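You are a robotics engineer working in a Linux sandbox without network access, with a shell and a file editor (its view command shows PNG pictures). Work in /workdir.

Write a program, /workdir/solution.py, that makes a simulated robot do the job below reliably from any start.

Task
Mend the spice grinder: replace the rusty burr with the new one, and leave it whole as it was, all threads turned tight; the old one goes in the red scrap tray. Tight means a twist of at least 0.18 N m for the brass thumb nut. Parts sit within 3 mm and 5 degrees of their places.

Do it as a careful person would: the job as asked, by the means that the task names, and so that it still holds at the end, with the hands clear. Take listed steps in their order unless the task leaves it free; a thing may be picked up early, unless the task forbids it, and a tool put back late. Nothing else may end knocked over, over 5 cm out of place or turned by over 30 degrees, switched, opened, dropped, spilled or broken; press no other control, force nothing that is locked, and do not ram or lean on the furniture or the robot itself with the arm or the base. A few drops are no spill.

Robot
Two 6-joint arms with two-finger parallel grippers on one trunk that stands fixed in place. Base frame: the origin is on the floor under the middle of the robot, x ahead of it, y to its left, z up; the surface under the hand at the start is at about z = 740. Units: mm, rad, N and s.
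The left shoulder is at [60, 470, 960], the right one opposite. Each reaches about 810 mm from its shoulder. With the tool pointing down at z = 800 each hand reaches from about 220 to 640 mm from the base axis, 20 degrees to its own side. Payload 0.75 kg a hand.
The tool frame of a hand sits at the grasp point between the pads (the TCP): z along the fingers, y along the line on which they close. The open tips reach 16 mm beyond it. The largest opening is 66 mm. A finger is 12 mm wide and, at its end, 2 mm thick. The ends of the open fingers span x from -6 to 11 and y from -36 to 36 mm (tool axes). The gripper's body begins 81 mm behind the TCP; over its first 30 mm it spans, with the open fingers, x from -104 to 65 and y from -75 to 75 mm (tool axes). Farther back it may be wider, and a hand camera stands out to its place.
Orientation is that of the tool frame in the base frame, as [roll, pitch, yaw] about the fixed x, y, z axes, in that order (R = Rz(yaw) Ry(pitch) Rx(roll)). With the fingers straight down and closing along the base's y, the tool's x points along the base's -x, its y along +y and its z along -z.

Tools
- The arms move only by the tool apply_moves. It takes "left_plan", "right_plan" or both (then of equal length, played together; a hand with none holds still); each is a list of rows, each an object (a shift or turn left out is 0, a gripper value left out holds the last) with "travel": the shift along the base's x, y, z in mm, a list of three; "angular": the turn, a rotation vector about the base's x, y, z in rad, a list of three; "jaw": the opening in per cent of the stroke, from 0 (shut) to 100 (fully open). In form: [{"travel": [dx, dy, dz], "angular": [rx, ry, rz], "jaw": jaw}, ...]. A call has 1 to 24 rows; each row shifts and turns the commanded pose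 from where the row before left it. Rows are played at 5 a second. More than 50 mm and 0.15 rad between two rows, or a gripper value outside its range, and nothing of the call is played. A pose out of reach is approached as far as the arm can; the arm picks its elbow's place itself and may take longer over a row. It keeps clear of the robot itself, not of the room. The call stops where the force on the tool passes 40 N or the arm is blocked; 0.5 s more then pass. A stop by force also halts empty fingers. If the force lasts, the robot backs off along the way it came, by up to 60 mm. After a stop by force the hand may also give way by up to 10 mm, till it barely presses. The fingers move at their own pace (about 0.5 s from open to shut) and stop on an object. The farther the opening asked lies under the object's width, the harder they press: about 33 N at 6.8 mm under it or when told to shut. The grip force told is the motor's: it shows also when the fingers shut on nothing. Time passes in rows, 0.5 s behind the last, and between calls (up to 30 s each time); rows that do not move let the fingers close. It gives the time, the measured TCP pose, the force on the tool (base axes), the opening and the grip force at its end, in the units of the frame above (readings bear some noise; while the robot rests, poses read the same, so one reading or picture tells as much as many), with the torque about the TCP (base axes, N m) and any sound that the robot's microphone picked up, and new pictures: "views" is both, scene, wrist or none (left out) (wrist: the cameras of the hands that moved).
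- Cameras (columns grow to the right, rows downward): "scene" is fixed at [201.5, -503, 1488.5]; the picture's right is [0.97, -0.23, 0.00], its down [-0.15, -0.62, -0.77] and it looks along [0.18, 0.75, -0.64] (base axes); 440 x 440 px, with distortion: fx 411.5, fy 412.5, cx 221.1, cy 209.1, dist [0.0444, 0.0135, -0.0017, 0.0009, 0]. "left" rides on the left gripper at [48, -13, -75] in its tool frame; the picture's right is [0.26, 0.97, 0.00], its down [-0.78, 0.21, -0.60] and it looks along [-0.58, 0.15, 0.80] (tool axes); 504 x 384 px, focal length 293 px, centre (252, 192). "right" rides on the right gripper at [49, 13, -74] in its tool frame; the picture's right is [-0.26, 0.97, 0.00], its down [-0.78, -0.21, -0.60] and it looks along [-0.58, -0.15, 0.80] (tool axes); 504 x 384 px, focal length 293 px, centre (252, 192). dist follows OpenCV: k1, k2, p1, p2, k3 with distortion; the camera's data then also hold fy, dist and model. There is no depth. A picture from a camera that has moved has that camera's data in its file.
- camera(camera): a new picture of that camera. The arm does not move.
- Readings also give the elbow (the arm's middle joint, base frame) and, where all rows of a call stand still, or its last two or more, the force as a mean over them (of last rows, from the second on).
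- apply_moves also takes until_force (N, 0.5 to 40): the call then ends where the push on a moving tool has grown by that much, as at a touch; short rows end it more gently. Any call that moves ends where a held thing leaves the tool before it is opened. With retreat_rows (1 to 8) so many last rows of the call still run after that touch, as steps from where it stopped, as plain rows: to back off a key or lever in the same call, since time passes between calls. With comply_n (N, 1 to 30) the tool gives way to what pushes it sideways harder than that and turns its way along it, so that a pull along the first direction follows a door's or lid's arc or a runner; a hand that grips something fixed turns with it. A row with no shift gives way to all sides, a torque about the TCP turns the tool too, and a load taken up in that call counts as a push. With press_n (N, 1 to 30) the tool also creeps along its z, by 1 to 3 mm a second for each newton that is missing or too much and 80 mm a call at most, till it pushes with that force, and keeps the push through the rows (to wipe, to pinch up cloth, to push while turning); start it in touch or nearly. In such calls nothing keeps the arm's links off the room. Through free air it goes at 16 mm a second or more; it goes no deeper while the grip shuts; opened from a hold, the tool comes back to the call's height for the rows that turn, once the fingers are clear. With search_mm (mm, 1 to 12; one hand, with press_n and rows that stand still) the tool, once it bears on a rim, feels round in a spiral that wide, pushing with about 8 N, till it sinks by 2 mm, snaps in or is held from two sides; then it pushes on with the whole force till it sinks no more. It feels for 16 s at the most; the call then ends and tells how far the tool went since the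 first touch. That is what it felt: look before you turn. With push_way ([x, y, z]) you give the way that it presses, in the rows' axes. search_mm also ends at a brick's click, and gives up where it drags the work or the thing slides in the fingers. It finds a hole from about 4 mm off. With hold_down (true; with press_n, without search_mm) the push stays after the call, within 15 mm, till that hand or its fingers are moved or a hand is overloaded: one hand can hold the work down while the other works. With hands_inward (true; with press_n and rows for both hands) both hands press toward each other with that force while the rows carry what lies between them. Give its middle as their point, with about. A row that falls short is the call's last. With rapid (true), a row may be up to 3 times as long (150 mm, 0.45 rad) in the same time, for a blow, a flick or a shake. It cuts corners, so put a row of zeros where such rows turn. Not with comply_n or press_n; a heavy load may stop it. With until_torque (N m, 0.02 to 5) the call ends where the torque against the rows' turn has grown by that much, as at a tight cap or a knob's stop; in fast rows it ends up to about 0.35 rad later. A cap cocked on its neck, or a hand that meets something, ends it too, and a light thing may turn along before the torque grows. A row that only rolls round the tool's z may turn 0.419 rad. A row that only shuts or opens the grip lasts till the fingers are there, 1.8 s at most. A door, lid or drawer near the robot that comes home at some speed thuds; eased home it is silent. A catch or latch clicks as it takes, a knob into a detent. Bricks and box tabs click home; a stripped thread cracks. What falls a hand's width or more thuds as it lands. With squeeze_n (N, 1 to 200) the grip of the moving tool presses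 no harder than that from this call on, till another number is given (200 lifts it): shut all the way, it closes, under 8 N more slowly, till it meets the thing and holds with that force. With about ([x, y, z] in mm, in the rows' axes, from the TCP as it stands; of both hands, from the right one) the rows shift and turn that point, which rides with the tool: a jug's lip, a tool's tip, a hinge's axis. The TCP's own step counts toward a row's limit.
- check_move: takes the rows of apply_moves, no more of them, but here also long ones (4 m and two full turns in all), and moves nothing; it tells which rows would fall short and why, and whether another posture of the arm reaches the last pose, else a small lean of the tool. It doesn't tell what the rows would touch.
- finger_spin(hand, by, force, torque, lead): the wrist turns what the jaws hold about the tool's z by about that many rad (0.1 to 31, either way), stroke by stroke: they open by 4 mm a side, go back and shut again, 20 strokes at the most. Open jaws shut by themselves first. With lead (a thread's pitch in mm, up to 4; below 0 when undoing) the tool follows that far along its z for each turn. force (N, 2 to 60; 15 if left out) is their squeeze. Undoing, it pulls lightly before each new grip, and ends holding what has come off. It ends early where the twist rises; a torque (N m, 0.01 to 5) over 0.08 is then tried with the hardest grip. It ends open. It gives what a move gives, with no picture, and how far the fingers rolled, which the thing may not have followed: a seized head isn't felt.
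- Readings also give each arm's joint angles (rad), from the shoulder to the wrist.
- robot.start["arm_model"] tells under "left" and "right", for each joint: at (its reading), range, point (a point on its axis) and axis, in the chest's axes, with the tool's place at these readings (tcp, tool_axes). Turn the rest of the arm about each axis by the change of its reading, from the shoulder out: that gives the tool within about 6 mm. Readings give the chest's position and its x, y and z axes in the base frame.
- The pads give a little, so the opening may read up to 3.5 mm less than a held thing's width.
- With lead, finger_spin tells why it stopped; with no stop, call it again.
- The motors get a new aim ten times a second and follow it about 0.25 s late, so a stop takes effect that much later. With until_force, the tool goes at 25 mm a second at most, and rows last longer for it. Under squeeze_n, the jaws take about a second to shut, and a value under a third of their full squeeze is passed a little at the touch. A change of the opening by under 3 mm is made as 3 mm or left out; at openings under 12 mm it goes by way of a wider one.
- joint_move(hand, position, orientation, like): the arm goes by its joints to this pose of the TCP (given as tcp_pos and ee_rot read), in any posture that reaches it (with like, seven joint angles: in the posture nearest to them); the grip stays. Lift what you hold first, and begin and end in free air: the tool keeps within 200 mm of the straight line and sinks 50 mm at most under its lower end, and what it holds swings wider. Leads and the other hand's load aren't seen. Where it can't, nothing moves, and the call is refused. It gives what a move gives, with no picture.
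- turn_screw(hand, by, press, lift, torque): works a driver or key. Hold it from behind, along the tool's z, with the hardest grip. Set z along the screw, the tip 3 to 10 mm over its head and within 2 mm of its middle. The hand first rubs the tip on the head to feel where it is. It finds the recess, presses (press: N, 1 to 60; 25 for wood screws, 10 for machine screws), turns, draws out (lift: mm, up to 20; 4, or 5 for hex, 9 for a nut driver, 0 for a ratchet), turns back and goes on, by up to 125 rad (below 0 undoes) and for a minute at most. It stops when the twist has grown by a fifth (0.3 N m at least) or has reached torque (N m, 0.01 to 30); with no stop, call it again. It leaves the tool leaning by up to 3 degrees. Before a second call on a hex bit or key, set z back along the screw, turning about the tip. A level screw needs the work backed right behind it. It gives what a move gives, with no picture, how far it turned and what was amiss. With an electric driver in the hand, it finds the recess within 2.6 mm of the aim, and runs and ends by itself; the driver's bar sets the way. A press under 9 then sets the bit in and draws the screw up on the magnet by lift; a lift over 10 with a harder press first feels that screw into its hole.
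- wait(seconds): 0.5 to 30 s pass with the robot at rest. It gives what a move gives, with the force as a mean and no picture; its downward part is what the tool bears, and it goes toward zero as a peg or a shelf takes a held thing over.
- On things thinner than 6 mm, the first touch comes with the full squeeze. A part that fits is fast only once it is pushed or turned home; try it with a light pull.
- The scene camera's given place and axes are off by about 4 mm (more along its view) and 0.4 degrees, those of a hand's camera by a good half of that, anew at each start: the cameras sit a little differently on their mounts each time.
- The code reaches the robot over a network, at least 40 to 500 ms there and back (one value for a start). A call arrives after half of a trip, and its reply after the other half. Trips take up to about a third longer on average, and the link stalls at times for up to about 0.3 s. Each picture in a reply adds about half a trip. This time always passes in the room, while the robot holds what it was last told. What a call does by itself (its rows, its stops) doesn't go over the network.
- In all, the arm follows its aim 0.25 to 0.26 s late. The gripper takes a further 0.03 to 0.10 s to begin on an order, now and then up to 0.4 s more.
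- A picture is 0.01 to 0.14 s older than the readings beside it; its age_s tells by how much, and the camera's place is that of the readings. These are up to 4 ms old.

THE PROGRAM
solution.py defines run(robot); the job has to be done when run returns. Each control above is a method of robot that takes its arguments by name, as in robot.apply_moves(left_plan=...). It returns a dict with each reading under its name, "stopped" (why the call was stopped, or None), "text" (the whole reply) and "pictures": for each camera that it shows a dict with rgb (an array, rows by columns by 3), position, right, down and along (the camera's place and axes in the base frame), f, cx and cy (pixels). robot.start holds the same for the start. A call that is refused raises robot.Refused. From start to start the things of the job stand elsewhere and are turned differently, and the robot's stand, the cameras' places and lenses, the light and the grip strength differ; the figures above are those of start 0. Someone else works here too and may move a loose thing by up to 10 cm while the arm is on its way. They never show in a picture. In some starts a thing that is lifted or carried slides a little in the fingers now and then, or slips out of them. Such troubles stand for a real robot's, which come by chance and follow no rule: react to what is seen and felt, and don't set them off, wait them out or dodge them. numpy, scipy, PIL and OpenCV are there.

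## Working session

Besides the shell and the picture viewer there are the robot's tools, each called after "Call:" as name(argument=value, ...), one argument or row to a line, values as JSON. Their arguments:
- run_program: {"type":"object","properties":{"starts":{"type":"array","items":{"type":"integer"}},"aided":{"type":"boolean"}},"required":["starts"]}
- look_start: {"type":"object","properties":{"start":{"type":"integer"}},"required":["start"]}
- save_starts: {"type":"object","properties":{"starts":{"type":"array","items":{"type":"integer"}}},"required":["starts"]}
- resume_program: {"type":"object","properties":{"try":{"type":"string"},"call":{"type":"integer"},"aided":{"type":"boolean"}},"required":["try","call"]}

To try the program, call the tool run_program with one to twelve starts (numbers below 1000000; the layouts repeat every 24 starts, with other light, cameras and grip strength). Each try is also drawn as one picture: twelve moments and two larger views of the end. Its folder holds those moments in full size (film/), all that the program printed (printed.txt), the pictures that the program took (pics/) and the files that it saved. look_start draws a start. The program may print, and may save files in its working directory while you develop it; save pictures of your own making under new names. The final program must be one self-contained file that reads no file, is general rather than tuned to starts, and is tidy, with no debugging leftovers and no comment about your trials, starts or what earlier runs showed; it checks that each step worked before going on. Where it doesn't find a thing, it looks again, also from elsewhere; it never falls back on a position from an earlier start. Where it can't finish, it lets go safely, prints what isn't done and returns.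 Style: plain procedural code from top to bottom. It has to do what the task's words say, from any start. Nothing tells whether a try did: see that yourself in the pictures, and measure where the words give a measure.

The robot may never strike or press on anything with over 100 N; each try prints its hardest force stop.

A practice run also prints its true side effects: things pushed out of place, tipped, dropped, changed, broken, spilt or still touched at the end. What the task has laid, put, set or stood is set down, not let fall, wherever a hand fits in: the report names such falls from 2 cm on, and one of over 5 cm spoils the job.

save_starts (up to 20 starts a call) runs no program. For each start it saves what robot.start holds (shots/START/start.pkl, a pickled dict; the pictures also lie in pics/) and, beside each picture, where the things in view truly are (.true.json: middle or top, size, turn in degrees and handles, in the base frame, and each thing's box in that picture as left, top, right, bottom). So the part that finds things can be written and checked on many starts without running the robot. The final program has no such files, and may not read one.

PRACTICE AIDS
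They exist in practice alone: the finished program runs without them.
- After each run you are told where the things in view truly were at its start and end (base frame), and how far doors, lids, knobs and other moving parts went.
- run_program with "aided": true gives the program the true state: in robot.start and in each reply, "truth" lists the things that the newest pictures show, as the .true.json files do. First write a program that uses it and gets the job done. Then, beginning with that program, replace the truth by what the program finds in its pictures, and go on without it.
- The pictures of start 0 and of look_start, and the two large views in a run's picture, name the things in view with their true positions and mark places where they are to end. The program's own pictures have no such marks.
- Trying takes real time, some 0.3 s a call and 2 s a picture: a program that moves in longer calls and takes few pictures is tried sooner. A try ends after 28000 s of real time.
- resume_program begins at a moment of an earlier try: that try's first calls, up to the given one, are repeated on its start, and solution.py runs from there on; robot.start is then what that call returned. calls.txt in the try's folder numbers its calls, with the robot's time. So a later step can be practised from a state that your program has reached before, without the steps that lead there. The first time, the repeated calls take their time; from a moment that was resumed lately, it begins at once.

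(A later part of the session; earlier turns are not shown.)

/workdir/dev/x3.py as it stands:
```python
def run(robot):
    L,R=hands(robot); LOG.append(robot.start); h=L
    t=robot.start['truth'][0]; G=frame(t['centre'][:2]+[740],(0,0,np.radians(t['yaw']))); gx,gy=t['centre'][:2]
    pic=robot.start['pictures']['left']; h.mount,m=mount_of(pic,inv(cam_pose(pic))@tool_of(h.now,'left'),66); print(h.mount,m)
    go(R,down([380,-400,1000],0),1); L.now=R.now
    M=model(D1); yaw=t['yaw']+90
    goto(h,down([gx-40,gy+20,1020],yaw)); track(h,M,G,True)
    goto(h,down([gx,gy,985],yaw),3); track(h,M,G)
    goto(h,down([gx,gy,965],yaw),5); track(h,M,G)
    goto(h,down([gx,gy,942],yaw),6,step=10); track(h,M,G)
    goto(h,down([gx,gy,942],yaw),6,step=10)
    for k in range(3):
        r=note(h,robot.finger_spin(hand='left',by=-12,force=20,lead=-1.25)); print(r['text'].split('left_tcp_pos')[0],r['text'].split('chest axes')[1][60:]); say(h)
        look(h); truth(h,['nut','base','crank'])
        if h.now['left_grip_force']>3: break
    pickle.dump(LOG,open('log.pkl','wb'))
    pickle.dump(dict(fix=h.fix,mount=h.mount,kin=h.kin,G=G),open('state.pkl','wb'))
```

```bash
cd /workdir && cat src/e_plan.py src/f_find.py
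```

```text
# ---------------------------------------------------------------- keeping clear of things

def obstacles(job, but=()):
    """Boxes round the things that stand about, as (pose, low, high)."""
    boxes = [(item.pose, item.low, item.high) for item in job.things
             if item.pose is not None and item.place != "hand" and item.name not in but]
    if job.base.pose is not None and "shaft" not in but:
        boxes.append((job.base.pose, (-6, -6, 100), (6, 6, STUD_TOP)))
    return boxes


def distance(points, boxes):
    """How far each point lies from the nearest box."""
    far = np.full(len(points), 1e3)
    for pose, low, high in boxes:
        local = carry(inv(pose), points)
        far = np.minimum(far, norm(local - np.clip(local, low, high), axis=1))
    return far


def room_at(job, points):
    """How far the points lie inside the part of the table that is known to be free."""
    index = np.round((points[:, :2] - GRID[0, 0, :2]) / 5).astype(int)
    return job.room[tuple(np.clip(index, 0, np.array(job.room.shape) - 1).T)]


def clearance(job, arm, pose, width, but=()):
    """The least gap round the fingers, the gripper and the forearm, taken as balls.

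    Whatever stands beyond the free part of the table is taken to rise steeply from its edge.
    """
    balls = [(x, side * (width / 2 + y), z, radius) for x, y, z, radius
             in ((3, 1, 12, 5), (2, 4, -2, 9), (0, 9, -20, 14), (0, 17, -45, 20)) for side in (-1, 1)]
    balls += [(x, y, -96, 17) for x in np.linspace(-89, 50, 7) for y in np.linspace(-60, 60, 6)]
    balls = np.array(balls + [(*arm.camera[:3, 3], 24), (0, 0, -140, 50), (0, 0, -WRIST, 50)])
    points = carry(pose, balls[:, :3])
    elbow = carry(forward(arm, solve(arm, pose), 2) @ inv(arm.end), arm.points[2])
    points = np.vstack([points, np.linspace(points[-1], elbow, 8)])
    height = points[:, 2] - TABLE
    beyond = np.where((points[:, 0] > 400) & (height < 300),
                      0.9 * room_at(job, points) + 0.45 * height, np.inf)
    height[:4] = np.inf             # the fingertips may go down to the table
    gaps = np.minimum.reduce([distance(points, obstacles(job, but)), height, beyond])
    return (gaps - np.r_[balls[:, 3], [35] * 8]).min()


def travel(job, arm, goal):
    """Go up no higher than need be, across, and down to the goal."""
    start, boxes = tool(arm), obstacles(job)
    for height in max(start[2, 3], goal[2, 3]) + np.arange(0, 400, 20):
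        ends = [raised(pose, height - pose[2, 3]) for pose in (start, goal)]
        poses = [forward(arm, angles) for angles in course(arm, *ends, 25)][:-1]
        gaps = [clearance(job, arm, pose, arm.width) for pose in poses]
        if arm.held:
            bulk = np.linspace(arm.held.low, arm.held.high, 5)
            bulk = list(product(bulk[:, 0], bulk[:, 1], [0]))
            gaps += [distance(carry(pose @ arm.grip, bulk), boxes).min() - 5 for pose in poses]
        if min(gaps) > 12 or height > TABLE + 340:
            break
    stops = [end for end, pose in zip(ends, (start, goal)) if end[2, 3] > pose[2, 3] + 5]
    move(arm, *stops, goal)
    if arm.stopped:
        raise Trouble(f"the {arm.name} arm was stopped on its way")


def outlook(arm, swing=0.0, radius=300.0):
    """A high pose from which the hand's camera overlooks a sector of the table."""
    way = -arm.side * swing
    place = arm.points[1][:2] + radius * np.array([np.cos(way), np.sin(way)])
    return pointing_down((*place, TABLE + 480 - 0.3 * radius), way, -0.17 * (radius < 400))


def use(job, arm):
    """Clear the other arm out of the way of this one."""
    for other in job.arms:
        if other is not arm and norm(gap(tool(other), outlook(other))[:3]) > 40:
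            travel(job, other, outlook(other))


def viewpoint(job, arm, point, near, swing=0.0, roll=0.0, pitch=0.0):
    """A pose from which the camera sees a point, as near and as steep as reach allows."""
    for away, more in product((near, near + 70, near + 140, near + 220), (0, 0.2, 0.4, 0.6, 0.8)):
        pose = pointing_down(point, bearing(arm, point) + swing, max(pitch, more))
        pose = pose @ frame(turn=(0, 0, roll)) @ frame((0.17 * away, 0, -away))
        if reachable(arm, pose) and clearance(job, arm, pose, STROKE) > 30:
            return pose
    return None


# ---------------------------------------------------------------- finding things

def middle_of(item):
    return carry(item.pose, (item.low + item.high) / 2 + (0, 0, 70 * (item.name == "grinder")))


def group_of(job, item):
    return grinder(job) if item is job.base else [item]


def shift_group(group, motion):
    for item in group:
        item.pose = motion @ item.pose


def rest_of(job, group):
    return scene_of(item for item in job.things if not any(item is one for one in group))


def stand(job, item, place, yaw):
    """Take a thing to stand upright on the table at this place."""
    pose = upright((place[0], place[1], TABLE), yaw)
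    if item.pose is None:
        for part in group_of(job, item):
            part.pose = raised(np.eye(4), 0 if part is item else part.seat)
    shift_group(group_of(job, item), pose @ inv(item.pose))


def best_match(job, view, item, span):
    """Try a standing thing at all its turns; give the motion that matches best, and how well."""
    scene, middle = scene_of(group_of(job, item)), middle_of(item)
    tries = []
    count = 24 // item.folds
    for yaw in (np.arange(count) - count // 2) * np.pi / 12:
        turn = turned_about(middle, (0, 0, yaw))
        shift, score = match(view, moved(scene, turn), middle, span)
        tries.append((shift @ turn, score))
    return max(tries, key=lambda one: one[1])


def locate(job, view, item, wide=False):
    """Correct a standing thing's pose from a picture; tell whether it was seen for sure."""
    stand(job, item, item.pose[:3, 3], yaw_of(item.pose))
    group, middle = group_of(job, item), middle_of(item)
    level = (1, 0.005, 0.005) if job.main else (20, 0.06, 0.06)
    for sweep in (False, True)[wide:]:
        start = best_match(job, view, item, 120)[0] if sweep else np.eye(4)
        turn = 0.02 if item is job.base and not sweep else 0.2
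        motion, share = fit(view, moved(scene_of(group), start), rest_of(job, group),
                            frame(carry(start, middle)), (10, 10, *level, turn))
        if share > 0.38:
            shift_group(group, motion @ start)
            return True
    return False


def tints(view):
    """Masks of a picture by kind of colour, judged against the table's own colour."""
    smooth = cv2.GaussianBlur(view.rgb, (3, 3), 0) + 4
    red, green, blue = cv2.split(smooth)
    yellow = (green > 1.25 * blue) & (green > 0.7 * red) & (green < 1.1 * red) & (green > 70)
    usual = np.median(smooth[yellow], axis=0) if yellow.sum() > 500 else COLOURS[0]
    red, green, blue = cv2.split((smooth / usual).astype(np.float32))
    warmth, blueness = red / green, 2 * blue / (red + green)
    grey = (usual[0] + usual[1]) / (2 * usual[2])
    masks = {
        "table": (abs(warmth - 1) < 0.17) & (abs(green - 1) < 0.42) & (blueness > 0.65)
        & (blueness < 0.45 + 0.55 * grey),
        "red": warmth > 2.4, "copper": warmth > 1.45, "iron": (green < 0.5) & (warmth < 1.3),
        "brass": (blueness < 0.65) & (warmth < 1.6),
        "steel": (blueness > 0.3 + 0.7 * grey) & (green > 0.4),
    }
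    return {name: mask & ~view.mask for name, mask in masks.items()}


def map_room(job, views):
    """Note the table's spots that are bare or under known things, and how deep in them each lies."""
    for view in views:
        spots = pixels(view, GRID).astype(np.float32)
        job.bare |= cv2.remap(tints(view)["table"].astype(np.uint8), spots, None, cv2.INTER_NEAREST)
    job.bare |= (distance(GRID.reshape(-1, 3), obstacles(job)) < 25).reshape(job.bare.shape)
    bare = np.pad(cv2.morphologyEx(job.bare, cv2.MORPH_CLOSE, np.ones((5, 5))), 1)
    inside, outside = (cv2.distanceTransform(mask, cv2.DIST_L2, 5) for mask in (bare, 1 - bare))
    job.room = 5 * (inside - outside)[1:-1, 1:-1]


def sightings(job, views, item):
    """Poses at which the pictures may show a thing, the likeliest first."""
    size = (item.high - item.low)[:2].prod() ** 0.5
    found = []
    stand(job, item, (0, 0), 0)
    height = middle_of(item)[2]
    for view in views:
        masks = tints(view)
        blobs = cv2.morphologyEx(masks[item.tint].astype(np.uint8), cv2.MORPH_OPEN, np.ones((2, 2)))
        blobs = cv2.morphologyEx(blobs, cv2.MORPH_CLOSE, np.ones((5, 5)))
        _, _, shapes, centres = cv2.connectedComponentsWithStats(blobs)
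        for (left, top, width, tall, area), centre in zip(shapes[1:], centres[1:]):
            place = on_level(view, centre, height)
            across = size * view.focal / carry(inv(view.eye), place)[2]
            around = masks["table"][max(top - 8, 0):top + tall + 8, max(left - 8, 0):left + width + 8]
            if (0.04 < area / across ** 2 < 2 and 180 < place[0] < 760 and abs(place[1]) < 750
                    and around.sum() > 2 * (width + tall)):
                stand(job, item, place, 0)
                shift_group(group_of(job, item), frame(place - middle_of(item)))
                motion, score = best_match(job, view, item, 0.3 * across + 4)
                found.append((score, motion @ item.pose))
    poses = []
    for score, pose in sorted(found, key=lambda one: -one[0]):
        if score > 0.3 and all(norm(gap(pose, other)[:3]) > 40 for other in poses):
            poses.append(pose)
    return poses


def survey(job, round_):
    """Overlook the table with both hands, from other places in each round."""
    views = []
    for arm in job.arms:
        use(job, arm)
        radius = (300, 440, 370)[round_ % 3]
        for swing in ((1.05, 0.52, 0), (1.15, 0.8, 0.45, 0.05), (1.25, 0.9, 0.3, -0.3))[round_ % 3]:
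            travel(job, arm, outlook(arm, swing, radius))
            views.append(steady_look(arm))
    return views


def steady_look(arm):
    play(arm, [arm.aim])
    return look(arm)


def nearest_arm(job, point):
    return min(job.arms, key=lambda arm: norm(np.asarray(point)[:2] - arm.points[1][:2]))


def inspect(job, item):
    """Look at a thing from near by; tell whether it is there."""
    arm = nearest_arm(job, item.pose[:3, 3])
    use(job, arm)
    for swing in (0, 0.6, -0.6):
        pose = viewpoint(job, arm, middle_of(item), 60 + norm(item.high) * 0.9, swing)
        if pose is not None:
            travel(job, arm, pose)
            return locate(job, steady_look(arm), item, wide=True)
    return False


def search(job, item, views=()):
    """Find a thing in the given pictures, or else in new ones."""
    for round_ in range(4):
        for pose in sightings(job, views, item)[:3]:
            stand(job, item, pose[:3, 3], yaw_of(pose))
            if inspect(job, item):
                return
        for part in group_of(job, item):
            part.pose = None
        if round_ < 3:
            views = survey(job, round_ + 1)
    raise Trouble(f"the {item.name} was not found")


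# ---------------------------------------------------------------- gauging the arms

def gauge_camera(arm, views):
    """Find where the camera sits from the outline of the open fingers."""
    view = SimpleNamespace(**vars(views[0]))
    view.rgb = np.sort([one.rgb for one in views], axis=0)[-1]
    view.eye, view.mask = arm.camera, np.zeros_like(view.mask)
    fingers = [block("black", finger_corners(view.width, side, FINGER)) for side in (-1, 1)]
    shift = np.zeros(3)
    for reach in (18, 10, 5, 3):
        edges = find_edges(view, [(fingers, frame(shift))], [], reach)
        if edges:
            edges.points = edges.points - shift
            plain = edges.points[:, 2] > np.where(edges.points[:, 0] > 3, -20, -40)
            shift = refine(lambda v: misses(view, edges, frame(v))[plain], shift, np.full(3, 3.0),
                           reach / 6, 1.0)
    arm.mount[:3] = arm.seen_mount = -shift


def gauge_arms(job, views):
    """Fit the joints' offsets, the cameras' mounts and the grinder's pose to views of it."""
    def apply(values):
        for arm, own in zip(job.arms, values[3:].reshape(2, 12)):
            arm.offsets, arm.mount = own[:6], own[6:] + np.r_[arm.seen_mount, 0, 0, 0]
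        for view in views:
            view.eye = tool(view.arm, view) @ camera_on(view.arm)
        return anchor @ upright((*values[:2], 0), values[2])

    def all_misses(values):
        pose = apply(values)
        return np.concatenate([misses(view, view.edges, pose) for view in views])

    anchor = upright((*job.base.pose[:2, 3], TABLE), yaw_of(job.base.pose))
    values = np.concatenate([np.zeros(3)] + [np.r_[arm.offsets, arm.mount - np.r_[arm.seen_mount, 0, 0, 0]]
                                             for arm in job.arms])
    spread = np.r_[50, 50, 0.5, ([0.02, 0.008, 0.008, 0.04, 0.03, 0.05] + [0.5] * 3 + [0.004] * 3) * 2]
    for scale in (20, 3, 1):
        values = refine(all_misses, values, spread, scale, 0.05)
    shift_group(grinder(job), apply(values) @ inv(job.base.pose))
    return np.median(abs(all_misses(values)))


def circle_grinder(job, main):
    """Pictures of the grinder from several sides, with both hands."""
    views = []
    for arm in sorted(job.arms, key=lambda one: one is main):
        use(job, arm)
        sides = [(0, -1.4, 0), (0.7, 0, 0.5), (0, 0, 0), (-0.7, 0, 0.5), (0, 1.4, 0)]
        if arm is main:
            sides = [(0, -2.3, 0), (0.8, 0, 0.6), (0, 0, 0), (-0.8, 0, 0.6), (0, 1.2, 0), (0, 2.3, 0)]
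        for swing, roll, pitch in sides:
            pose = viewpoint(job, arm, middle_of(job.base), 150, swing, roll, pitch)
            if pose is not None:
                travel(job, arm, pose)
                views.append(steady_look(arm))
    return views


def trace_grinder(job, view):
    """Note the grinder's edges in a picture; tell how well each of its quarter turns matches."""
    place_camera(view)
    scene, middle = scene_of(grinder(job)), middle_of(job.base)
    shift = match(view, scene, middle, 70)[0]
    motion, share = fit(view, moved(scene, shift), [], frame(carry(shift, middle)),
                        (30, 30, 30, 0.1, 0.1, 0.2), (12, 8, 5, 3, 2))
    scene, pose = moved(scene, motion @ shift), motion @ shift @ job.base.pose
    view.edges = find_edges(view, scene, [], 2) if share > 0.35 else None
    if not view.edges:
        return np.zeros(4)
    view.edges.points = carry(inv(pose), view.edges.points)
    return np.array([match(view, moved(scene, pose @ quarter @ inv(pose)),
                           carry(pose, (0, 0, 120)), 2)[1] for quarter in QUARTERS])


def calibrate(job):
    """Gauge the arms on the grinder, and make sure which way its crank points."""
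    main = nearest_arm(job, job.base.pose[:3, 3])
    views = circle_grinder(job, main)
    for _ in range(2):
        votes, traced, miss = 0, [], np.inf
        for view in views[::-1]:
            votes = votes + trace_grinder(job, view)
            if view.edges:
                traced.append(view)
                miss = gauge_arms(job, traced)
        pose = job.base.pose
        shift_group(grinder(job), pose @ QUARTERS[votes.argmax()] @ inv(pose))
        if votes.argmax() == 0:
            break
    counts = [sum(view.arm is arm for view in traced) for arm in job.arms]
    if miss > 1.5 or min(counts) < 1 or sum(counts) < 6:
        raise Trouble("the arms could not be gauged on the grinder")
    job.main = main


def get_bearings(job):
    views = survey(job, 0)
    for arm in job.arms:
        gauge_camera(arm, [view for view in views if view.arm is arm])
    for view in views:
        place_camera(view)
    search(job, job.base, views)
    calibrate(job)
    for view in views:
        place_camera(view)
    for item in (job.new, job.tray):
        search(job, item, views)
    map_room(job, views)
```

```bash
cd /workdir && cat src/g_hand.py src/h_shaft.py src/x2.py src/z_dev.py src/build.sh; cat build.sh lg.sh
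```

```text
# ---------------------------------------------------------------- choosing grips and places

def places_for(job, part, where):
    """The poses that a part may take on the grinder or in the tray."""
    if where == "tray":
        return [job.tray.pose @ upright((0, 0, 4), yaw) for yaw in np.arange(12) * np.pi / 6]
    count = 1 if part is job.hopper else min(part.folds, 12)
    return [job.base.pose @ upright((0, 0, part.seat), yaw)
            for yaw in np.arange(count) * 2 * np.pi / count]


def strain(job, arm, part, grip, pose, where):
    """How awkward it is to hold a part so at a place; infinite where it cannot be done."""
    hand = pose @ inv(grip)
    lean = np.arccos(min(1.0, -hand[2, 2]))
    if not reachable(arm, hand) or (where == "grinder" and lean > (0.05 if part is job.nut else 0.4)):
        return np.inf
    near = {"table": [], "tray": [job.tray.name],
            "grinder": ["shaft"] + [item.name for item in grinder(job)[1:]]}[where]
    room = clearance(job, arm, hand, part.grip_width + 20, near + [part.name])
    top = raised(hand, STUD_TOP - part.seat - part.bore if where == "grinder" else 30)
    return (2 * lean + 0.3 * abs(solve(arm, hand)[5]) + max(0, stretch(arm, top) - 570) / 25
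            + max(0, 12 - room) / 5 if room > 1 else np.inf)


def best_place(job, arm, part, grip, where):
    """The least awkward pose on the grinder or in the tray, with its strain."""
    if where == "grinder" and arm is not job.main:
        return np.inf, None
    return min(((strain(job, arm, part, grip, pose, where), pose)
                for pose in places_for(job, part, where)), key=lambda one: one[0])


def choose_grip(job, part, where):
    """The arm, and the part's pose in its tool, best suited to take the part where it is to go."""
    options = []
    for arm in [job.main] if part.place == "grinder" else job.arms:
        for pitch, yaw in product(np.arange(6) * 0.15, np.radians(part.grip_yaws)):
            grip = frame(part.pad) @ inv(pointing_down((0, 0, part.grip_height), yaw, pitch))
            options.append((strain(job, arm, part, grip, part.pose, part.place), arm, grip))
    best, choice = np.inf, None
    for cost, arm, grip in sorted(options, key=lambda one: one[0]):
        if cost < best:
            onward = 0 if where == "table" else min(best_place(job, arm, part, grip, where)[0], 6)
            if cost + onward < best:
                best, choice = cost + onward, (arm, grip)
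    if choice is None:
        raise Trouble(f"the {part.name} is out of reach")
    return choice


def parking_place(job, arm, taker):
    """A free place on the table for the held part, handy for the arm that is to take it next."""
    part, spots = arm.held, GRID[::3, ::3].reshape(-1, 3)
    free = np.minimum(room_at(job, spots), distance(spots, obstacles(job))) - part.high[0]
    away = norm(spots[:, :2] - taker.points[1][:2], axis=1)
    cost = (abs(away - 420) + 0.2 * norm(spots - part.pose[:3, 3], axis=1)
            + 3 * np.maximum(0, 70 - free))
    for index in np.argsort(cost):
        if free[index] > 20 and norm(spots[index, :2] - arm.points[1][:2]) < 720:
            facing = bearing(arm, spots[index]) - yaw_of(tool(arm)) + np.pi + yaw_of(part.pose)
            for swing in (0, 0.7, -0.7):
                pose = upright(spots[index], facing + swing)
                if strain(job, arm, part, arm.grip, pose, "table") < 3.5:
                    return pose
    raise Trouble(f"there is no free place for the {part.name}")


# ---------------------------------------------------------------- taking and putting down

def sense_grip(job, arm, view=None):
    """See how the held part lies in the fingers."""
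    part = arm.held
    view = view or steady_look(arm)
    motion, share = fit(view, scene_of([part]), rest_of(job, [part]), tool(arm) @ frame(part.pad),
                        (2, 0.7, 2, 0.02, 0.06, 0.06))


def close_on(job, arm, part):
    set_jaw(arm, 0)
    if abs(arm.width - part.grip_width) > 3.5:
        set_jaw(arm, part.grip_width + 20)
        raise Trouble(f"the fingers missed the {part.name}")
    arm.grip = inv(tool(arm)) @ part.pose
    arm.grip[1, 3] -= carry(arm.grip, (0, 0, part.grip_height))[1]
    arm.held, part.place = part, "hand"
    part.pose = tool(arm) @ arm.grip


def let_go(arm, place):
    part = arm.held
    arm.held, part.place = None, place
    set_jaw(arm, part.grip_width + 20)


def reach_for(job, part, where):
    """Bring the open fingers round a part, looking at it on the way; give the arm."""
    whole = job.base if part.place == "grinder" else part
    for _ in range(5):
        arm, grip = choose_grip(job, part, where)
        use(job, arm)
        set_jaw(arm, part.grip_width + 26)
        expected = part.pose
        travel(job, arm, raised(part.pose @ inv(grip), 50))
        if not locate(job, steady_look(arm), whole):
            search(job, whole)
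            continue
        change = gap(expected, part.pose)
        if norm(change[:3]) > 8 or norm(change[3:]) > 0.3:
            continue
        move(arm, raised(part.pose @ inv(grip), 25), step=12)
        settle(arm, raised(part.pose @ inv(grip), 25), 2.5)
        move(arm, raised(part.pose @ inv(grip), 2), step=6, until_force=12)
        if not arm.stopped and locate(job, steady_look(arm), whole):
            if norm(gap(tool(arm), part.pose @ inv(grip))[:3]) < 8:
                settle(arm, part.pose @ inv(grip), 1.1)
                return arm
        move(arm, raised(tool(arm), 50), step=12)
    raise Trouble(f"the fingers did not get round the {part.name}")


def lower(arm, pose, force=6):
    """Lower the held part onto a pose till it bears; tell how far above it that is."""
    for _ in range(3):
        move(arm, raised(pose, -5) @ inv(arm.grip), step=3, until_force=force)
        if arm.stopped:
            break
    return arm.held.pose[2, 3] - pose[2, 3]


def set_down(job, arm, pose, place):
    part = arm.held
    travel(job, arm, raised(pose, 45) @ inv(arm.grip))
    sense_grip(job, arm)
    move(arm, raised(pose, 12) @ inv(arm.grip), step=8)
    settle(arm, raised(pose, 12) @ inv(arm.grip), 2)
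    if lower(arm, pose) > 6:
        move(arm, raised(tool(arm), 40), step=10)
        raise Trouble(f"something is in the way of the {part.name}")
    let_go(arm, place)
    part.pose = upright((*part.pose[:2, 3], pose[2, 3]), yaw_of(part.pose))
    move(arm, raised(tool(arm), 50), step=12)


def put_in_tray(job, arm):
    for _ in range(3):
        cost, pose = best_place(job, arm, arm.held, arm.grip, "tray")
        if cost == np.inf:
            return
        expected = job.tray.pose
        travel(job, arm, raised(pose, 110) @ inv(arm.grip))
        if not locate(job, steady_look(arm), job.tray):
            search(job, job.tray)
        elif norm(gap(expected, job.tray.pose)[:3]) < 10:
            return set_down(job, arm, job.tray.pose @ inv(expected) @ pose, "tray")


# ---------------------------------------------------------------- work on the shaft

def height_of(part):
    return part.pose[2, 3] - TABLE


def on_shaft(job, arm, height, yaw):
    """The tool's pose that holds the part upright on the shaft's axis, its foot at a height."""
    return upright(carry(job.base.pose, (0, 0, height)), yaw) @ inv(arm.grip)


def draw_off(job, arm):
    """Lift the held part straight up and off the shaft."""
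    part = arm.held
    yaw = yaw_of(part.pose)
    for height in (STUD_TOP - part.bore + 4, STUD_TOP + 15):
        for _ in range(6):
            if height_of(part) > height - 4:
                break
            move(arm, on_shaft(job, arm, height, yaw), step=5, until_force=14)
        else:
            raise Trouble(f"the {part.name} sticks on the shaft")


def slide_on(job, arm, seat):
    """Thread the held part onto the shaft and push it home."""
    part = arm.held
    turn = yaw_of(seat) - yaw_of(job.base.pose)
    travel(job, arm, on_shaft(job, arm, STUD_TOP + 25, yaw_of(seat)))
    for height in (STUD_TOP + 15, STUD_TOP - part.bore + 6):
        view = steady_look(arm)
        sense_grip(job, arm, view)
        locate(job, view, job.base)
        yaw = yaw_of(job.base.pose) + turn
        move(arm, on_shaft(job, arm, height, yaw), step=6)
        settle(arm, on_shaft(job, arm, height, yaw), 0.8, 7)
    view = steady_look(arm)
    sense_grip(job, arm, view)
    locate(job, view, job.base)
    settle(arm, on_shaft(job, arm, height, yaw), 0.8, 7)
    home = STUD_TOP - 5 if part is job.nut else part.seat
    for _ in range(4):
        if lower(arm, upright(carry(job.base.pose, (0, 0, home)), yaw)) < 2:
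            break
        steady_look(arm)
        down = arm.read[:3, :3] @ tool(arm)[:3, :3].T @ (0, 0, -1)
        play(arm, [arm.aim] * 2, press_n=10, search_mm=3, push_way=down.tolist())
        if height_of(part) < home + 2:
            break
    else:
        raise Trouble(f"the {part.name} does not go onto the shaft")


def roll(arm, angle, pace=0.41, **options):
    """Turn the tool about its own axis; angles above zero screw in."""
    turns = np.linspace(0, angle, int(abs(angle) / pace) + 2)[1:]
    play(arm, [arm.aim @ frame(turn=(0, 0, turn)) for turn in turns], **options)


def regrip_nut(job, arm, wrist):
    """Open, swing the wrist to an angle, centre the fingers on the nut and close again."""
    nut = job.nut
    if arm.held:
        let_go(arm, "grinder")
    roll(arm, arm.angles[5] - wrist)
    nut.pose = upright(carry(job.base.pose, (0, 0, height_of(nut))), 0)
    locate(job, steady_look(arm), job.base)
    place = carry(nut.pose, (0, 0, nut.grip_height))
    settle(arm, pointing_down(place, yaw_of(tool(arm)) + np.pi) @ frame(-np.array(nut.pad)), 1.3)
    close_on(job, arm, nut)


def unscrew(job, arm):
    """Turn the nut till it can be lifted."""
    nut = job.nut
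    for stroke in range(1, 16):
        regrip_nut(job, arm, -2.6)
        before = height_of(nut)
        roll(arm, -5.2)
        if stroke > 5:
            rest = tool(arm)
            move(arm, raised(rest, 7), step=2)
            if height_of(nut) > before + 3.5:
                return
            move(arm, rest, step=2)
        let_go(arm, "grinder")
        nut.pose = raised(job.base.pose, nut.seat + min(0.83 * stroke, 6.5))
    raise Trouble("the thumb nut does not come off")


def deliver(job, part, where):
    for _ in range(4):
        arm = reach_for(job, part, where)
        mounted = part.place == 'grinder'
        if part is job.nut and mounted: unscrew(job, arm)
        else: close_on(job, arm, part)
        sense_grip(job, arm)
        snapshot(job, 'hold ' + part.name)
        if mounted: draw_off(job, arm)
        else: move(arm, raised(tool(arm), 40), step=10)
        sense_grip(job, arm)
        if where == 'tray': put_in_tray(job, arm)
        if where == 'grinder':
            cost, seat = best_place(job, arm, part, arm.grip, where)
            if cost < 6:
                slide_on(job, arm, seat); snapshot(job, 'on ' + part.name); steady_look(arm)
                if part is job.nut: return
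                let_go(arm, 'grinder'); part.pose = job.base.pose @ upright((0, 0, part.seat), yaw_of(seat) - yaw_of(job.base.pose)); move(arm, raised(tool(arm), STUD_TOP - part.seat - part.bore + 20), step=12); steady_look(arm)
        if arm.held:
            taker = nearest_arm(job, job.tray.pose[:3, 3]) if where == 'tray' else job.main
            set_down(job, arm, parking_place(job, arm, taker), 'table')
        snapshot(job, 'put ' + part.name)
        if part.place == where: return
    raise Trouble('not delivered')
def body(robot):
    job = fresh(robot); get_bearings(job); snapshot(job, 'bearings')
    for part, where in ((job.nut, 'table'), (job.crank, 'table'), (job.hopper, 'table'), (job.old, 'tray'), (job.new, 'grinder'), (job.hopper, 'grinder'), (job.crank, 'grinder'), (job.nut, 'grinder')):
        deliver(job, part, where)
def run(robot): dev_run(robot, body)
# ================= dev harness
import pickle, time, traceback, os, builtins
np.set_printoptions(precision=1, suppress=True, linewidth=200)
DEV = SimpleNamespace(calls=0, job=None, views=[], t0=time.time(), truth={}, t=0, quiet=False, n='', log=None)
def log(*a):
    if DEV.log is None: DEV.log = open('log.txt', 'w')
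    builtins.print(*a, file=DEV.log, flush=True)
def print(*a):
    log('PRINT', *a); builtins.print(*a)
class Rec:
    def __init__(s, r): s.r = r; s.start = r.start; s.Refused = r.Refused
    def __getattr__(s, n):
        def f(**k):
            r = getattr(s.r, n)(**k); DEV.calls += 1; DEV.last = r; DEV.kw = k; DEV.t = r.get('t', DEV.t); DEV.n = n
            for t in r.get('truth', []): DEV.truth[t['name']] = t
            if r.get('stopped'): log('   STOP', DEV.calls, r['stopped'])
            for l in r['text'].split('\n'):
                if not any(l.startswith(p) for p in ('left_', 'right_', 't:', 'chest', 'truth', 'left joints allow', 'right joints allow')) and n != 'camera' and l.strip() and l != r.get('stopped'): log('   TEXT', DEV.calls, l[:300])
            return r
        return f
_take = take_readings
def take_readings(arm, reply):
    _take(arm, reply)
    if DEV.job is not None and 'joint_move' in DEV.n: note(arm)
_play = play
def play(arm, aims, *a, **k):
    _play(arm, aims, *a, **k); note(arm)
def note(arm):
    if DEV.job is not None and not DEV.quiet:
        import sys
        T = tool(arm); s = ''
        f = sys._getframe(1); names = []
        while f and len(names) < 3:
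            if f.f_code.co_name not in ('play', 'move', 'f', 'take_readings'): names.append(f.f_code.co_name)
            f = f.f_back
        if arm.held and DEV.job.base.pose is not None:
            P = inv(DEV.job.base.pose) @ arm.held.pose
            if norm(P[:2, 3]) < 30: s = f'rel {P[:3, 3]} {np.degrees([-P[1, 2], P[0, 2], yaw_of(P)])}'
        log(f'{DEV.calls:4d} {DEV.t:6.1f} {arm.name[0]} {"/".join(names[:2])} {T[:3, 3]} q5 {arm.angles[5]:.2f} w {arm.width} F {arm.force} M {(arm.moment*100).round().astype(int)} sl {(lag_of(arm)*1000).round().astype(int) if hasattr(arm, "aim") else 0}', s)
_view_of = view_of
def view_of(arm, picture):
    v = _view_of(arm, picture); v.call = DEV.calls
    j = DEV.job
    DEV.views.append(dict(view=v, call=DEV.calls, fits=[], truth=dict(DEV.truth), things={t.name: (None if t.pose is None else t.pose.copy(), t.place) for t in j.things}, offsets=arm.offsets.copy(), mount=arm.mount.copy(), eye=v.eye.copy()))
    if arm.held:
        for n, t in DEV.truth.items():
            if 'centre' in t and arm.held.name.split()[-1] in n and (arm.held.name in n or 'burr' not in n):
                h = arm.held; c = carry(h.pose, (h.low + h.high) / 2)
                log('       T', n, np.array(t['centre']) - c, f"yaw {(t['yaw'] - np.degrees(yaw_of(h.pose)) + 180) % 360 - 180:.1f} tilt {t['tilt']} vs {np.degrees(tilt_of(h.pose)):.1f}")
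    return v
_fit = fit
def fit(view, scene, others, pivot, spread, *a, **k):
    m, share = _fit(view, scene, others, pivot, spread, *a, **k)
    name = [t.name for t in DEV.job.things if t.solids is scene[0][0]]
    d = inv(pivot) @ m @ pivot
    log(f'       fit {view.call} {name} share {share:.2f} moved {d[:3, 3]} {np.degrees(gap(np.eye(4), d)[3:])}')
    for v in DEV.views:
        if v['view'] is view: v['fits'].append(dict(scene=scene, others=others, motion=m, share=share, eye=view.eye.copy(), pivot=pivot, spread=spread, name=name))
    return m, share
def strip(job):
    rs = [a.robot for a in job.arms]
    for a in job.arms: a.robot = None
    return rs
def snapshot(job, name):
    rs = strip(job); pickle.dump(job, open(f'state_{DEV.calls}.pkl', 'wb'))
    for a, r in zip(job.arms, rs): a.robot = r
    log(f'== {name}: call {DEV.calls} t {DEV.t} real {time.time()-DEV.t0:.0f} cpu {time.process_time():.0f}')
    for t in job.things:
        if t.pose is not None: log('      S', t.name, t.place, t.pose[:3, 3], f'yaw {np.degrees(yaw_of(t.pose)):.1f} tilt {np.degrees(tilt_of(t.pose)):.1f}')
    for a in job.arms: log('      S', a.name, np.degrees(a.offsets), a.mount[:3], np.degrees(a.mount[3:]))
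    truth('')
def truth(*names):
    for n, t in DEV.truth.items():
        if 'centre' in t and any(k in n for k in names): log('       TT', n, t['centre'], t['yaw'], t['tilt'], t['foot_top_z'])
def dump():
    if DEV.job is None: return
    strip(DEV.job)
    for v in DEV.views: v['view'].rgb = v['view'].rgb.astype(np.uint8)
    pickle.dump(DEV.views, open('views.pkl', 'wb'))
def fresh(robot):
    job = make_things(); job.arms = [make_arm(robot, n) for n in ('left', 'right')]; DEV.job = job
    return job
def load(robot, path):
    job = pickle.load(open(path, 'rb')); DEV.calls = int(path.split('_')[-1][:-4]); new = make_things()
    for a, b in zip(job.things, new.things):
        vars(a).update({k: v for k, v in vars(b).items() if k not in ('pose', 'place')})
    for k, v in vars(new).items():
        if k not in vars(job): setattr(job, k, v)
    for a in job.arms: a.robot = robot
    DEV.job = job
    return job
def dev_run(robot, body):
    try: body(Rec(robot))
    except Exception as e:
        log(traceback.format_exc()); builtins.print('EXC', DEV.calls, repr(e))
        if DEV.job is not None: snapshot(DEV.job, 'exception')
    dump()
#!/bin/bash
cd /workdir/src; cat [a-y]_*.py > lib.py; if [ -n "$1" ]; then cat lib.py z_dev.py "$@" > ../solution.py; else cp lib.py ../solution.py; fi; python3 -m pyflakes ../solution.py 2>/dev/null; python3 -m py_compile ../solution.py
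#!/bin/bash
# lg.sh run from to : compact log
awk -v a=$2 -v b=$3 '{ if ($1 ~ /^[0-9]+$/) c=$1; if (c>=a && c<=b) print }' runs/$1/log.txt | grep -v -E "^ +(S|TT) " | sed -E 's/\[ +/[/g; s/ +\]/]/g; s/ +/ /g; s/\. / /g; s/\.\]/]/g; s/^ //' | sed -E "s/ sl \[[^]]*\]//" | cut -c1-${4:-200}cat: build.sh: No such file or directory
```

```bash
cd /workdir; ls runs | tail -30; cat off.py ov.py ov0.py; cat src/x3.py src/x1.py
```

```text
014_start1
014_start10
014_start11
014_start2
014_start3
014_start4
014_start5
014_start6
014_start7
014_start8
014_start9
015_start0
015_start1
015_start10
015_start3
016_start0
016_start1
016_start10
016_start3
017_start0
017_start1
017_start10
017_start3
018_start0
018_start1
018_start7
019_start0
019_start1
019_start10
019_start3
import pickle,sys,numpy as np,cv2
exec(open('/workdir/src/lib.py').read())
np.set_printoptions(precision=2, suppress=True, linewidth=200)
def views_of(run):
    V=pickle.load(open(f'/workdir/runs/{run}/views.pkl','rb'))
    for v in V: v['view'].rgb=v['view'].rgb.astype(np.float32)
    return V
def overlay(view,scene,others=(),scale=2,col=(0,255,0)):
    im=cv2.resize(np.clip(255*(view.rgb/255)**0.7,0,255).astype(np.uint8)[...,::-1],None,fx=scale,fy=scale,interpolation=cv2.INTER_CUBIC)
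    if scene:
        P,_=outline(view.eye,scene); s=pixels(view,P); d=carry(inv(view.eye),P)[:,2]
        met,_=cast(view.eye,list(scene)+list(others),rays(view,s))
        for p in s[(met>d-3)&in_sight(view,s)]: cv2.circle(im,tuple(((p+0.5)*scale-0.5).round().astype(int)),0 if scale<3 else 1,col,-1)
    return im
exec(open('/workdir/off.py').read())
# ov.py run scale cols call[:fit] ...
V={v['call']:v for v in views_of(sys.argv[1])}; sc=float(sys.argv[2]); cols=int(sys.argv[3]); ims=[]
for a in sys.argv[4:]:
    v=V[int(a)]; view=v['view']; view.eye=v['eye']
    im=overlay(view,[],scale=sc); last={}
    for f in v['fits']: last[tuple(f['name'])]=f
    for k,f in enumerate(last.values()):
        view.eye=f['eye']; sc_=moved(f['scene'],f['motion'])
        P,_=outline(view.eye,sc_); s=pixels(view,P); d=carry(inv(view.eye),P)[:,2]
        met,_=cast(view.eye,list(sc_)+list(f['others']),rays(view,s))
        for p in s[(met>d-3)&in_sight(view,s)]: cv2.circle(im,tuple(((p+0.5)*sc-0.5).round().astype(int)),0,[(0,255,0),(255,255,0),(255,0,255)][k%3],-1)
        cv2.putText(im,f"{f['name']} {f['share']:.2f}",(3,30+14*k),0,0.45,(255,255,0))
    cv2.putText(im,a,(3,14),0,0.5,(255,255,0)); ims.append(im)
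while len(ims)%cols: ims.append(ims[0]*0)
cv2.imwrite('/tmp/ov.png',np.vstack([np.hstack(ims[i:i+cols]) for i in range(0,len(ims),cols)]))
exec(open('/workdir/off.py').read())
# ov0.py scale cols x0,y0,x1,y1 run:call:name ... draws the CURRENT model of a thing at the pose believed before the fit
sc=float(sys.argv[1]); cols=int(sys.argv[2]); x0,y0,x1,y1=[int(int(a)*sc) for a in sys.argv[3].split(',')]; ims=[]; R={}
job=make_things()
for a in sys.argv[4:]:
    run,call,name=a.split(':')
    if run not in R: R[run]={v['call']:v for v in views_of(run)}
    v=R[run][int(call)]; view=v['view']; view.eye=v['eye']
    t=getattr(job,name); im=overlay(view,[(t.solids,v['things'][t.name][0])],scale=sc)[y0:y1,x0:x1].copy()
    cv2.putText(im,a,(3,14),0,0.5,(255,255,0)); ims.append(im)
while len(ims)%cols: ims.append(ims[0]*0)
cv2.imwrite('/tmp/ov.png',np.vstack([np.hstack(ims[i:i+cols]) for i in range(0,len(ims),cols)]))
def body(robot):
    job = fresh(robot); arm = job.arms[0]; DEV.quiet = True; D = []; rng = np.random.default_rng(0)
    def go(qs, tag):
        aims = [forward(arm, q) for q in qs]
        play(arm, aims)
        D.append(dict(tag=tag, qs=np.array(qs), aim=solve(arm, arm.aim), q=solve(arm, arm.read), angles=arm.angles, F=arm.force, M=arm.moment, read=arm.read, stopped=arm.stopped))
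    move(job.arms[1], outlook(job.arms[1]))
    for r, z in ((420, 880), (500, 950), (560, 950)):
        P = pointing_down((60 + r * np.cos(0.15), 470 + r * np.sin(0.15), z), 0.6)
        move(arm, raised(P, 30), P); q0 = solve(arm, arm.aim); go([q0], 'rest')
        for k in range(22):
            a = solve(arm, arm.aim); b = q0 + rng.normal(size=6) * FRICTION * rng.choice([0.7, 1.5])
            if stretch(arm, forward(arm, b)) > 601: continue
            go([a + (b - a) * s for s in (1 / 3, 2 / 3, 1)], 'step')
        for per, amp in ((1, 2.5), (2, 1.6)):
            for k in range(7):
                b = q0 + rng.normal(size=6) * FRICTION * 0.7
                n = 20 // per
                qs = [b + FRICTION * np.array([1, 1, -1, 1, 1, 1]) * amp * (1 - 0.8 * i / n) * (-1) ** (i + k) for i in range(n) for _ in range(per)] + [b]
                if max(stretch(arm, forward(arm, q)) for q in qs) > 602: continue
                go(qs, f'dither{per}')
    arm.robot = None
    pickle.dump((arm, D), open('data.pkl', 'wb'))
def run(robot): dev_run(robot, body)
def body(robot):
    job = fresh(robot); get_bearings(job); snapshot(job, 'bearings'); pickle.dump(job.room, open('room.pkl', 'wb'))
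def run(robot): dev_run(robot, body)
```

View /workdir/start0/pics/000_scene.png

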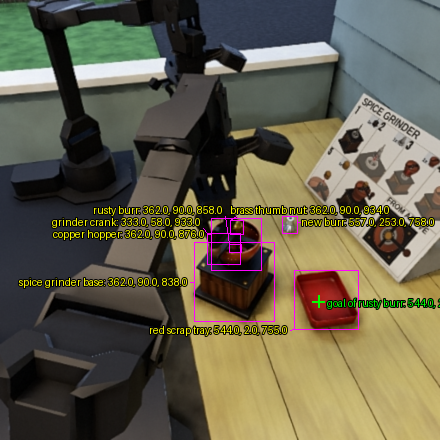

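```bash
cd /workdir && ./lg.sh 019_start10 470 495; tail -5 runs/019_start10/calls.txt | cut -c1-200; ls runs/019_start10; tail -25 runs/019_start10/log.txt; cat runs/019_start10/printed.txt
```

```text
470 687.4 l slide_on/deliver [417.7 194.9 968.7] q5 -0.33 w 25.2 F [-0.5 -0.5 0] M [1 7 -2] rel [-1.3 -1.2 211.2] [-0.5 -0.2 -120.2]
471 688.6 l nudge/settle [418.2 194 967.9] q5 -0.32 w 25.2 F [-0.3 0 -0.8] M [-2 6 -1] rel [-0.7 -0.4 210.4] [-0.1 -0.3 -120.2]
472 689.9 l nudge/settle [418.1 193.6 967.2] q5 -0.32 w 25.2 F [0.4 -0.4 0.2] M [0 2 1] rel [-0.4 -0.3 209.7] [-0.2 -0 -120]
473 690.7 l steady_look/slide_on [418 193.6 967.1] q5 -0.32 w 25.2 F [0 0 0.2] M [-1 5 -2] rel [-0.3 -0.4 209.6] [-0.2 -0 -120]
T brass thumb nut [0.4 -1 0.1] yaw 138.6 tilt 0 vs 0.2
fit 474 ['thumb nut'] share 0.82 moved [-3.2 1 1.2] [1.2 7.4 -0.4]
fit 474 ['grinder'] share 0.50 moved [0.2 0.1 -0.3] [0.2 -0 0.3]
475 692.2 l slide_on/deliver [417.7 193.4 960.6] q5 -0.30 w 25.2 F [0.5 0.6 0.5] M [0 2 2] rel [-0.1 -0.5 203.3] [0.2 -0.4 -119.7]
476 693.4 l nudge/settle [417.4 193.8 957.9] q5 -0.30 w 25.2 F [-0.7 1.4 -0.3] M [-6 0 0] rel [-0.5 -1.1 200.6] [-0.2 -0 -119.9]
477 694.6 l nudge/settle [417.2 193.8 957] q5 -0.31 w 25.2 F [-1.1 1.2 -0.2] M [3 -1 3] rel [-0.4 -1.3 199.7] [-0.3 0.1 -119.9]
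478 695.9 l nudge/settle [416.8 193.4 957.1] q5 -0.31 w 25.2 F [-2.3 0.9 -1] M [0 -3 4] rel [0.1 -1.6 199.8] [-0.5 -0.1 -120.1]
479 697.1 l nudge/settle [417.7 191.1 958.1] q5 -0.31 w 25.2 F [-0.5 0.7 -1.2] M [0 2 0] rel [2.1 0.2 200.8] [-0 -0.5 -120]
480 698.3 l nudge/settle [417.9 191.6 958.4] q5 -0.31 w 25.2 F [-0.1 -0.5 -1.6] M [-2 5 6] rel [1.5 0.1 201.1] [-0.1 -0.4 -120]
481 699.5 l nudge/settle [419 192.6 958.3] q5 -0.31 w 25.2 F [1.6 -1.1 -1.5] M [2 1 6] rel [0.2 0.9 201] [0 -0.4 -120]
482 700.8 l nudge/settle [419.5 194.1 958.5] q5 -0.31 w 25.2 F [2.9 -1.5 -0.3] M [3 6 -2] rel [-1.6 0.8 201.2] [0.1 0 -120.1]
483 701.6 l steady_look/slide_on [419.5 194.1 958.5] q5 -0.31 w 25.2 F [2.2 -0.8 -0.9] M [2 4 -2] rel [-1.6 0.8 201.2] [0.1 0 -120.1]
T brass thumb nut [-0.2 -1.5 0.7] yaw 138.4 tilt 0 vs 0.2
fit 484 ['thumb nut'] share 0.81 moved [-2.9 1.1 0.6] [1.4 7.3 -0.1]
fit 484 ['grinder'] share 0.43 moved [-0.2 -0.7 -0.1] [0 0.2 -0.1]
485 703.3 l nudge/settle [418.1 194.3 958.5] q5 -0.31 w 25.2 F [0.2 0.1 -1.6] M [-4 -1 -2] rel [-1.2 -0.9 200.9] [-0.2 0.2 -119.8]
486 704.5 l nudge/settle [418.8 193.1 959.3] q5 -0.31 w 25.2 F [1.1 0.1 -1.8] M [1 -4 -2] rel [-0.3 0.2 201.7] [0.2 0.1 -119.8]
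STOP 487 stopped in row 6 (left hand): the force on the tool changed by as much as was asked; the commanded pose now lies on the row's line, as far along as the tool got
487 706.5 l lower/slide_on [418.1 190.9 953.6] q5 -0.31 w 25.2 F [0.3 -0.1 -1.3] M [-6 -1 -2] rel [2.2 0.6 196] [0.8 -0.6 -119.8]
488 707.3 l steady_look/slide_on [416 192.5 953.3] q5 -0.31 w 25.2 F [-1.4 1.3 -0.9] M [-4 -5 5] rel [1.4 -2.1 195.7] [0 -0.3 -119.9]
T brass thumb nut [0.3 -1.9 0.9] yaw 138.3 tilt 1 vs 0.3
STOP 490 stopped in row 2 (left hand): it sank and bears again, or is held from two sides; the commanded pose is now the measured one
TEXT 490 the left tool went since the first touch: [-0.7, 3.2, -6.2]
490 715.2 l slide_on/deliver [417.3 194.1 947.3] q5 -0.31 w 25.2 F [-1.6 -0.1 3.2] M [1 2 -1] rel [-0.6 -0.9 189.7] [1.7 -0.4 -120]
== on thumb nut: call 490 t 715.2 real 693 cpu 52
491 716.0 l steady_look/deliver [417.3 194.1 947.3] q5 -0.31 w 25.2 F [-0.7 -0.1 2.2] M [4 1 2] rel [-0.6 -0.9 189.7] [1.7 -0.4 -120]
T brass thumb nut [0.8 -1.3 -0.1] yaw 137.3 tilt 0 vs 1.6
488 707.3 s apply_moves
489 707.4 s camera
490 715.2 s apply_moves
491 716.0 s apply_moves
492 716.2 s camera
calls.txt
film
film.png
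log.txt
pics
printed.txt
solution.py
state_139.pkl
state_153.pkl
state_164.pkl
state_178.pkl
state_190.pkl
state_202.pkl
state_216.pkl
state_231.pkl
state_279.pkl
state_294.pkl
state_308.pkl
state_330.pkl
state_336.pkl
state_352.pkl
state_388.pkl
state_394.pkl
state_408.pkl
state_439.pkl
state_445.pkl
state_463.pkl
state_490.pkl
state_69.pkl
views.pkl
 488  707.3 l steady_look/slide_on [416.  192.5 953.3] q5 -0.31 w 25.2 F [-1.4  1.3 -0.9] M [-4 -5  5] sl [ 25 -16   0   1 -16  -3] rel [  1.4  -2.1 195.7] [   0.    -0.3 -119.9]
       T brass thumb nut [ 0.3 -1.9  0.9] yaw 138.3 tilt 1 vs 0.3
   STOP 490 stopped in row 2 (left hand): it sank and bears again, or is held from two sides; the commanded pose is now the measured one
   TEXT 490 the left tool went since the first touch: [-0.7, 3.2, -6.2]
 490  715.2 l slide_on/deliver [417.3 194.1 947.3] q5 -0.31 w 25.2 F [-1.6 -0.1  3.2] M [ 1  2 -1] sl [ 0 -1  1  1 -1  0] rel [ -0.6  -0.9 189.7] [   1.7   -0.4 -120. ]
== on thumb nut: call 490 t 715.2 real 693 cpu 52
      S grinder table [417.6 193.4 739.9] yaw -111.4 tilt 0.2
      S rusty burr tray [ 521.  -121.1  744.9] yaw -61.0 tilt 0.0
      S new burr grinder [417.8 193.3 839.9] yaw 68.0 tilt 0.2
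      S hopper grinder [417.8 193.3 839.9] yaw -111.3 tilt 0.2
      S crank grinder [418.  193.3 911.9] yaw -111.0 tilt 0.2
      S thumb nut hand [417.4 194.2 929.6] yaw 128.7 tilt 1.6
      S scrap tray table [ 520.1 -120.8  740.9] yaw -91.0 tilt 0.1
      S left [ 0.   0.1 -0.1 -0.3  0.1  3.9] [ 1.2 -0.3 -1.3] [-0.1 -0.  -0. ]
      S right [-0.4 -0.  -0.1  0.9  0.3 -0.4] [-0.5 -0.4  0.1] [-0.1 -0.  -0. ]
       TT spice grinder base [418.0, 193.0, 838.0] -111.0 0 [740.0, 936.0]
       TT new burr [418.0, 193.0, 858.0] -111.0 0 [840.0, 876.0]
       TT copper hopper [417.0, 193.0, 876.0] -111.0 0 [840.0, 912.0]
       TT grinder crank [401.0, 150.0, 930.0] -111.0 9 [901.0, 960.0]
       TT brass thumb nut [418.0, 193.0, 940.0] -94.0 0 [930.0, 951.0]
       TT rusty burr [522.0, -120.0, 762.0] -151.0 0 [744.0, 780.0]
       TT red scrap tray [520.0, -120.0, 755.0] -90.0 0 [740.0, 770.0]
       TT leaflet [766.0, 173.0, 873.0] -80.0 0 [740.0, 1005.0]
 491  716.0 l steady_look/deliver [417.3 194.1 947.3] q5 -0.31 w 25.2 F [-0.7 -0.1  2.2] M [4 1 2] sl [ 0 -1  1  1 -1  0] rel [ -0.6  -0.9 189.7] [   1.7   -0.4 -120. ]
       T brass thumb nut [ 0.8 -1.3 -0.1] yaw 137.3 tilt 0 vs 1.6
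```

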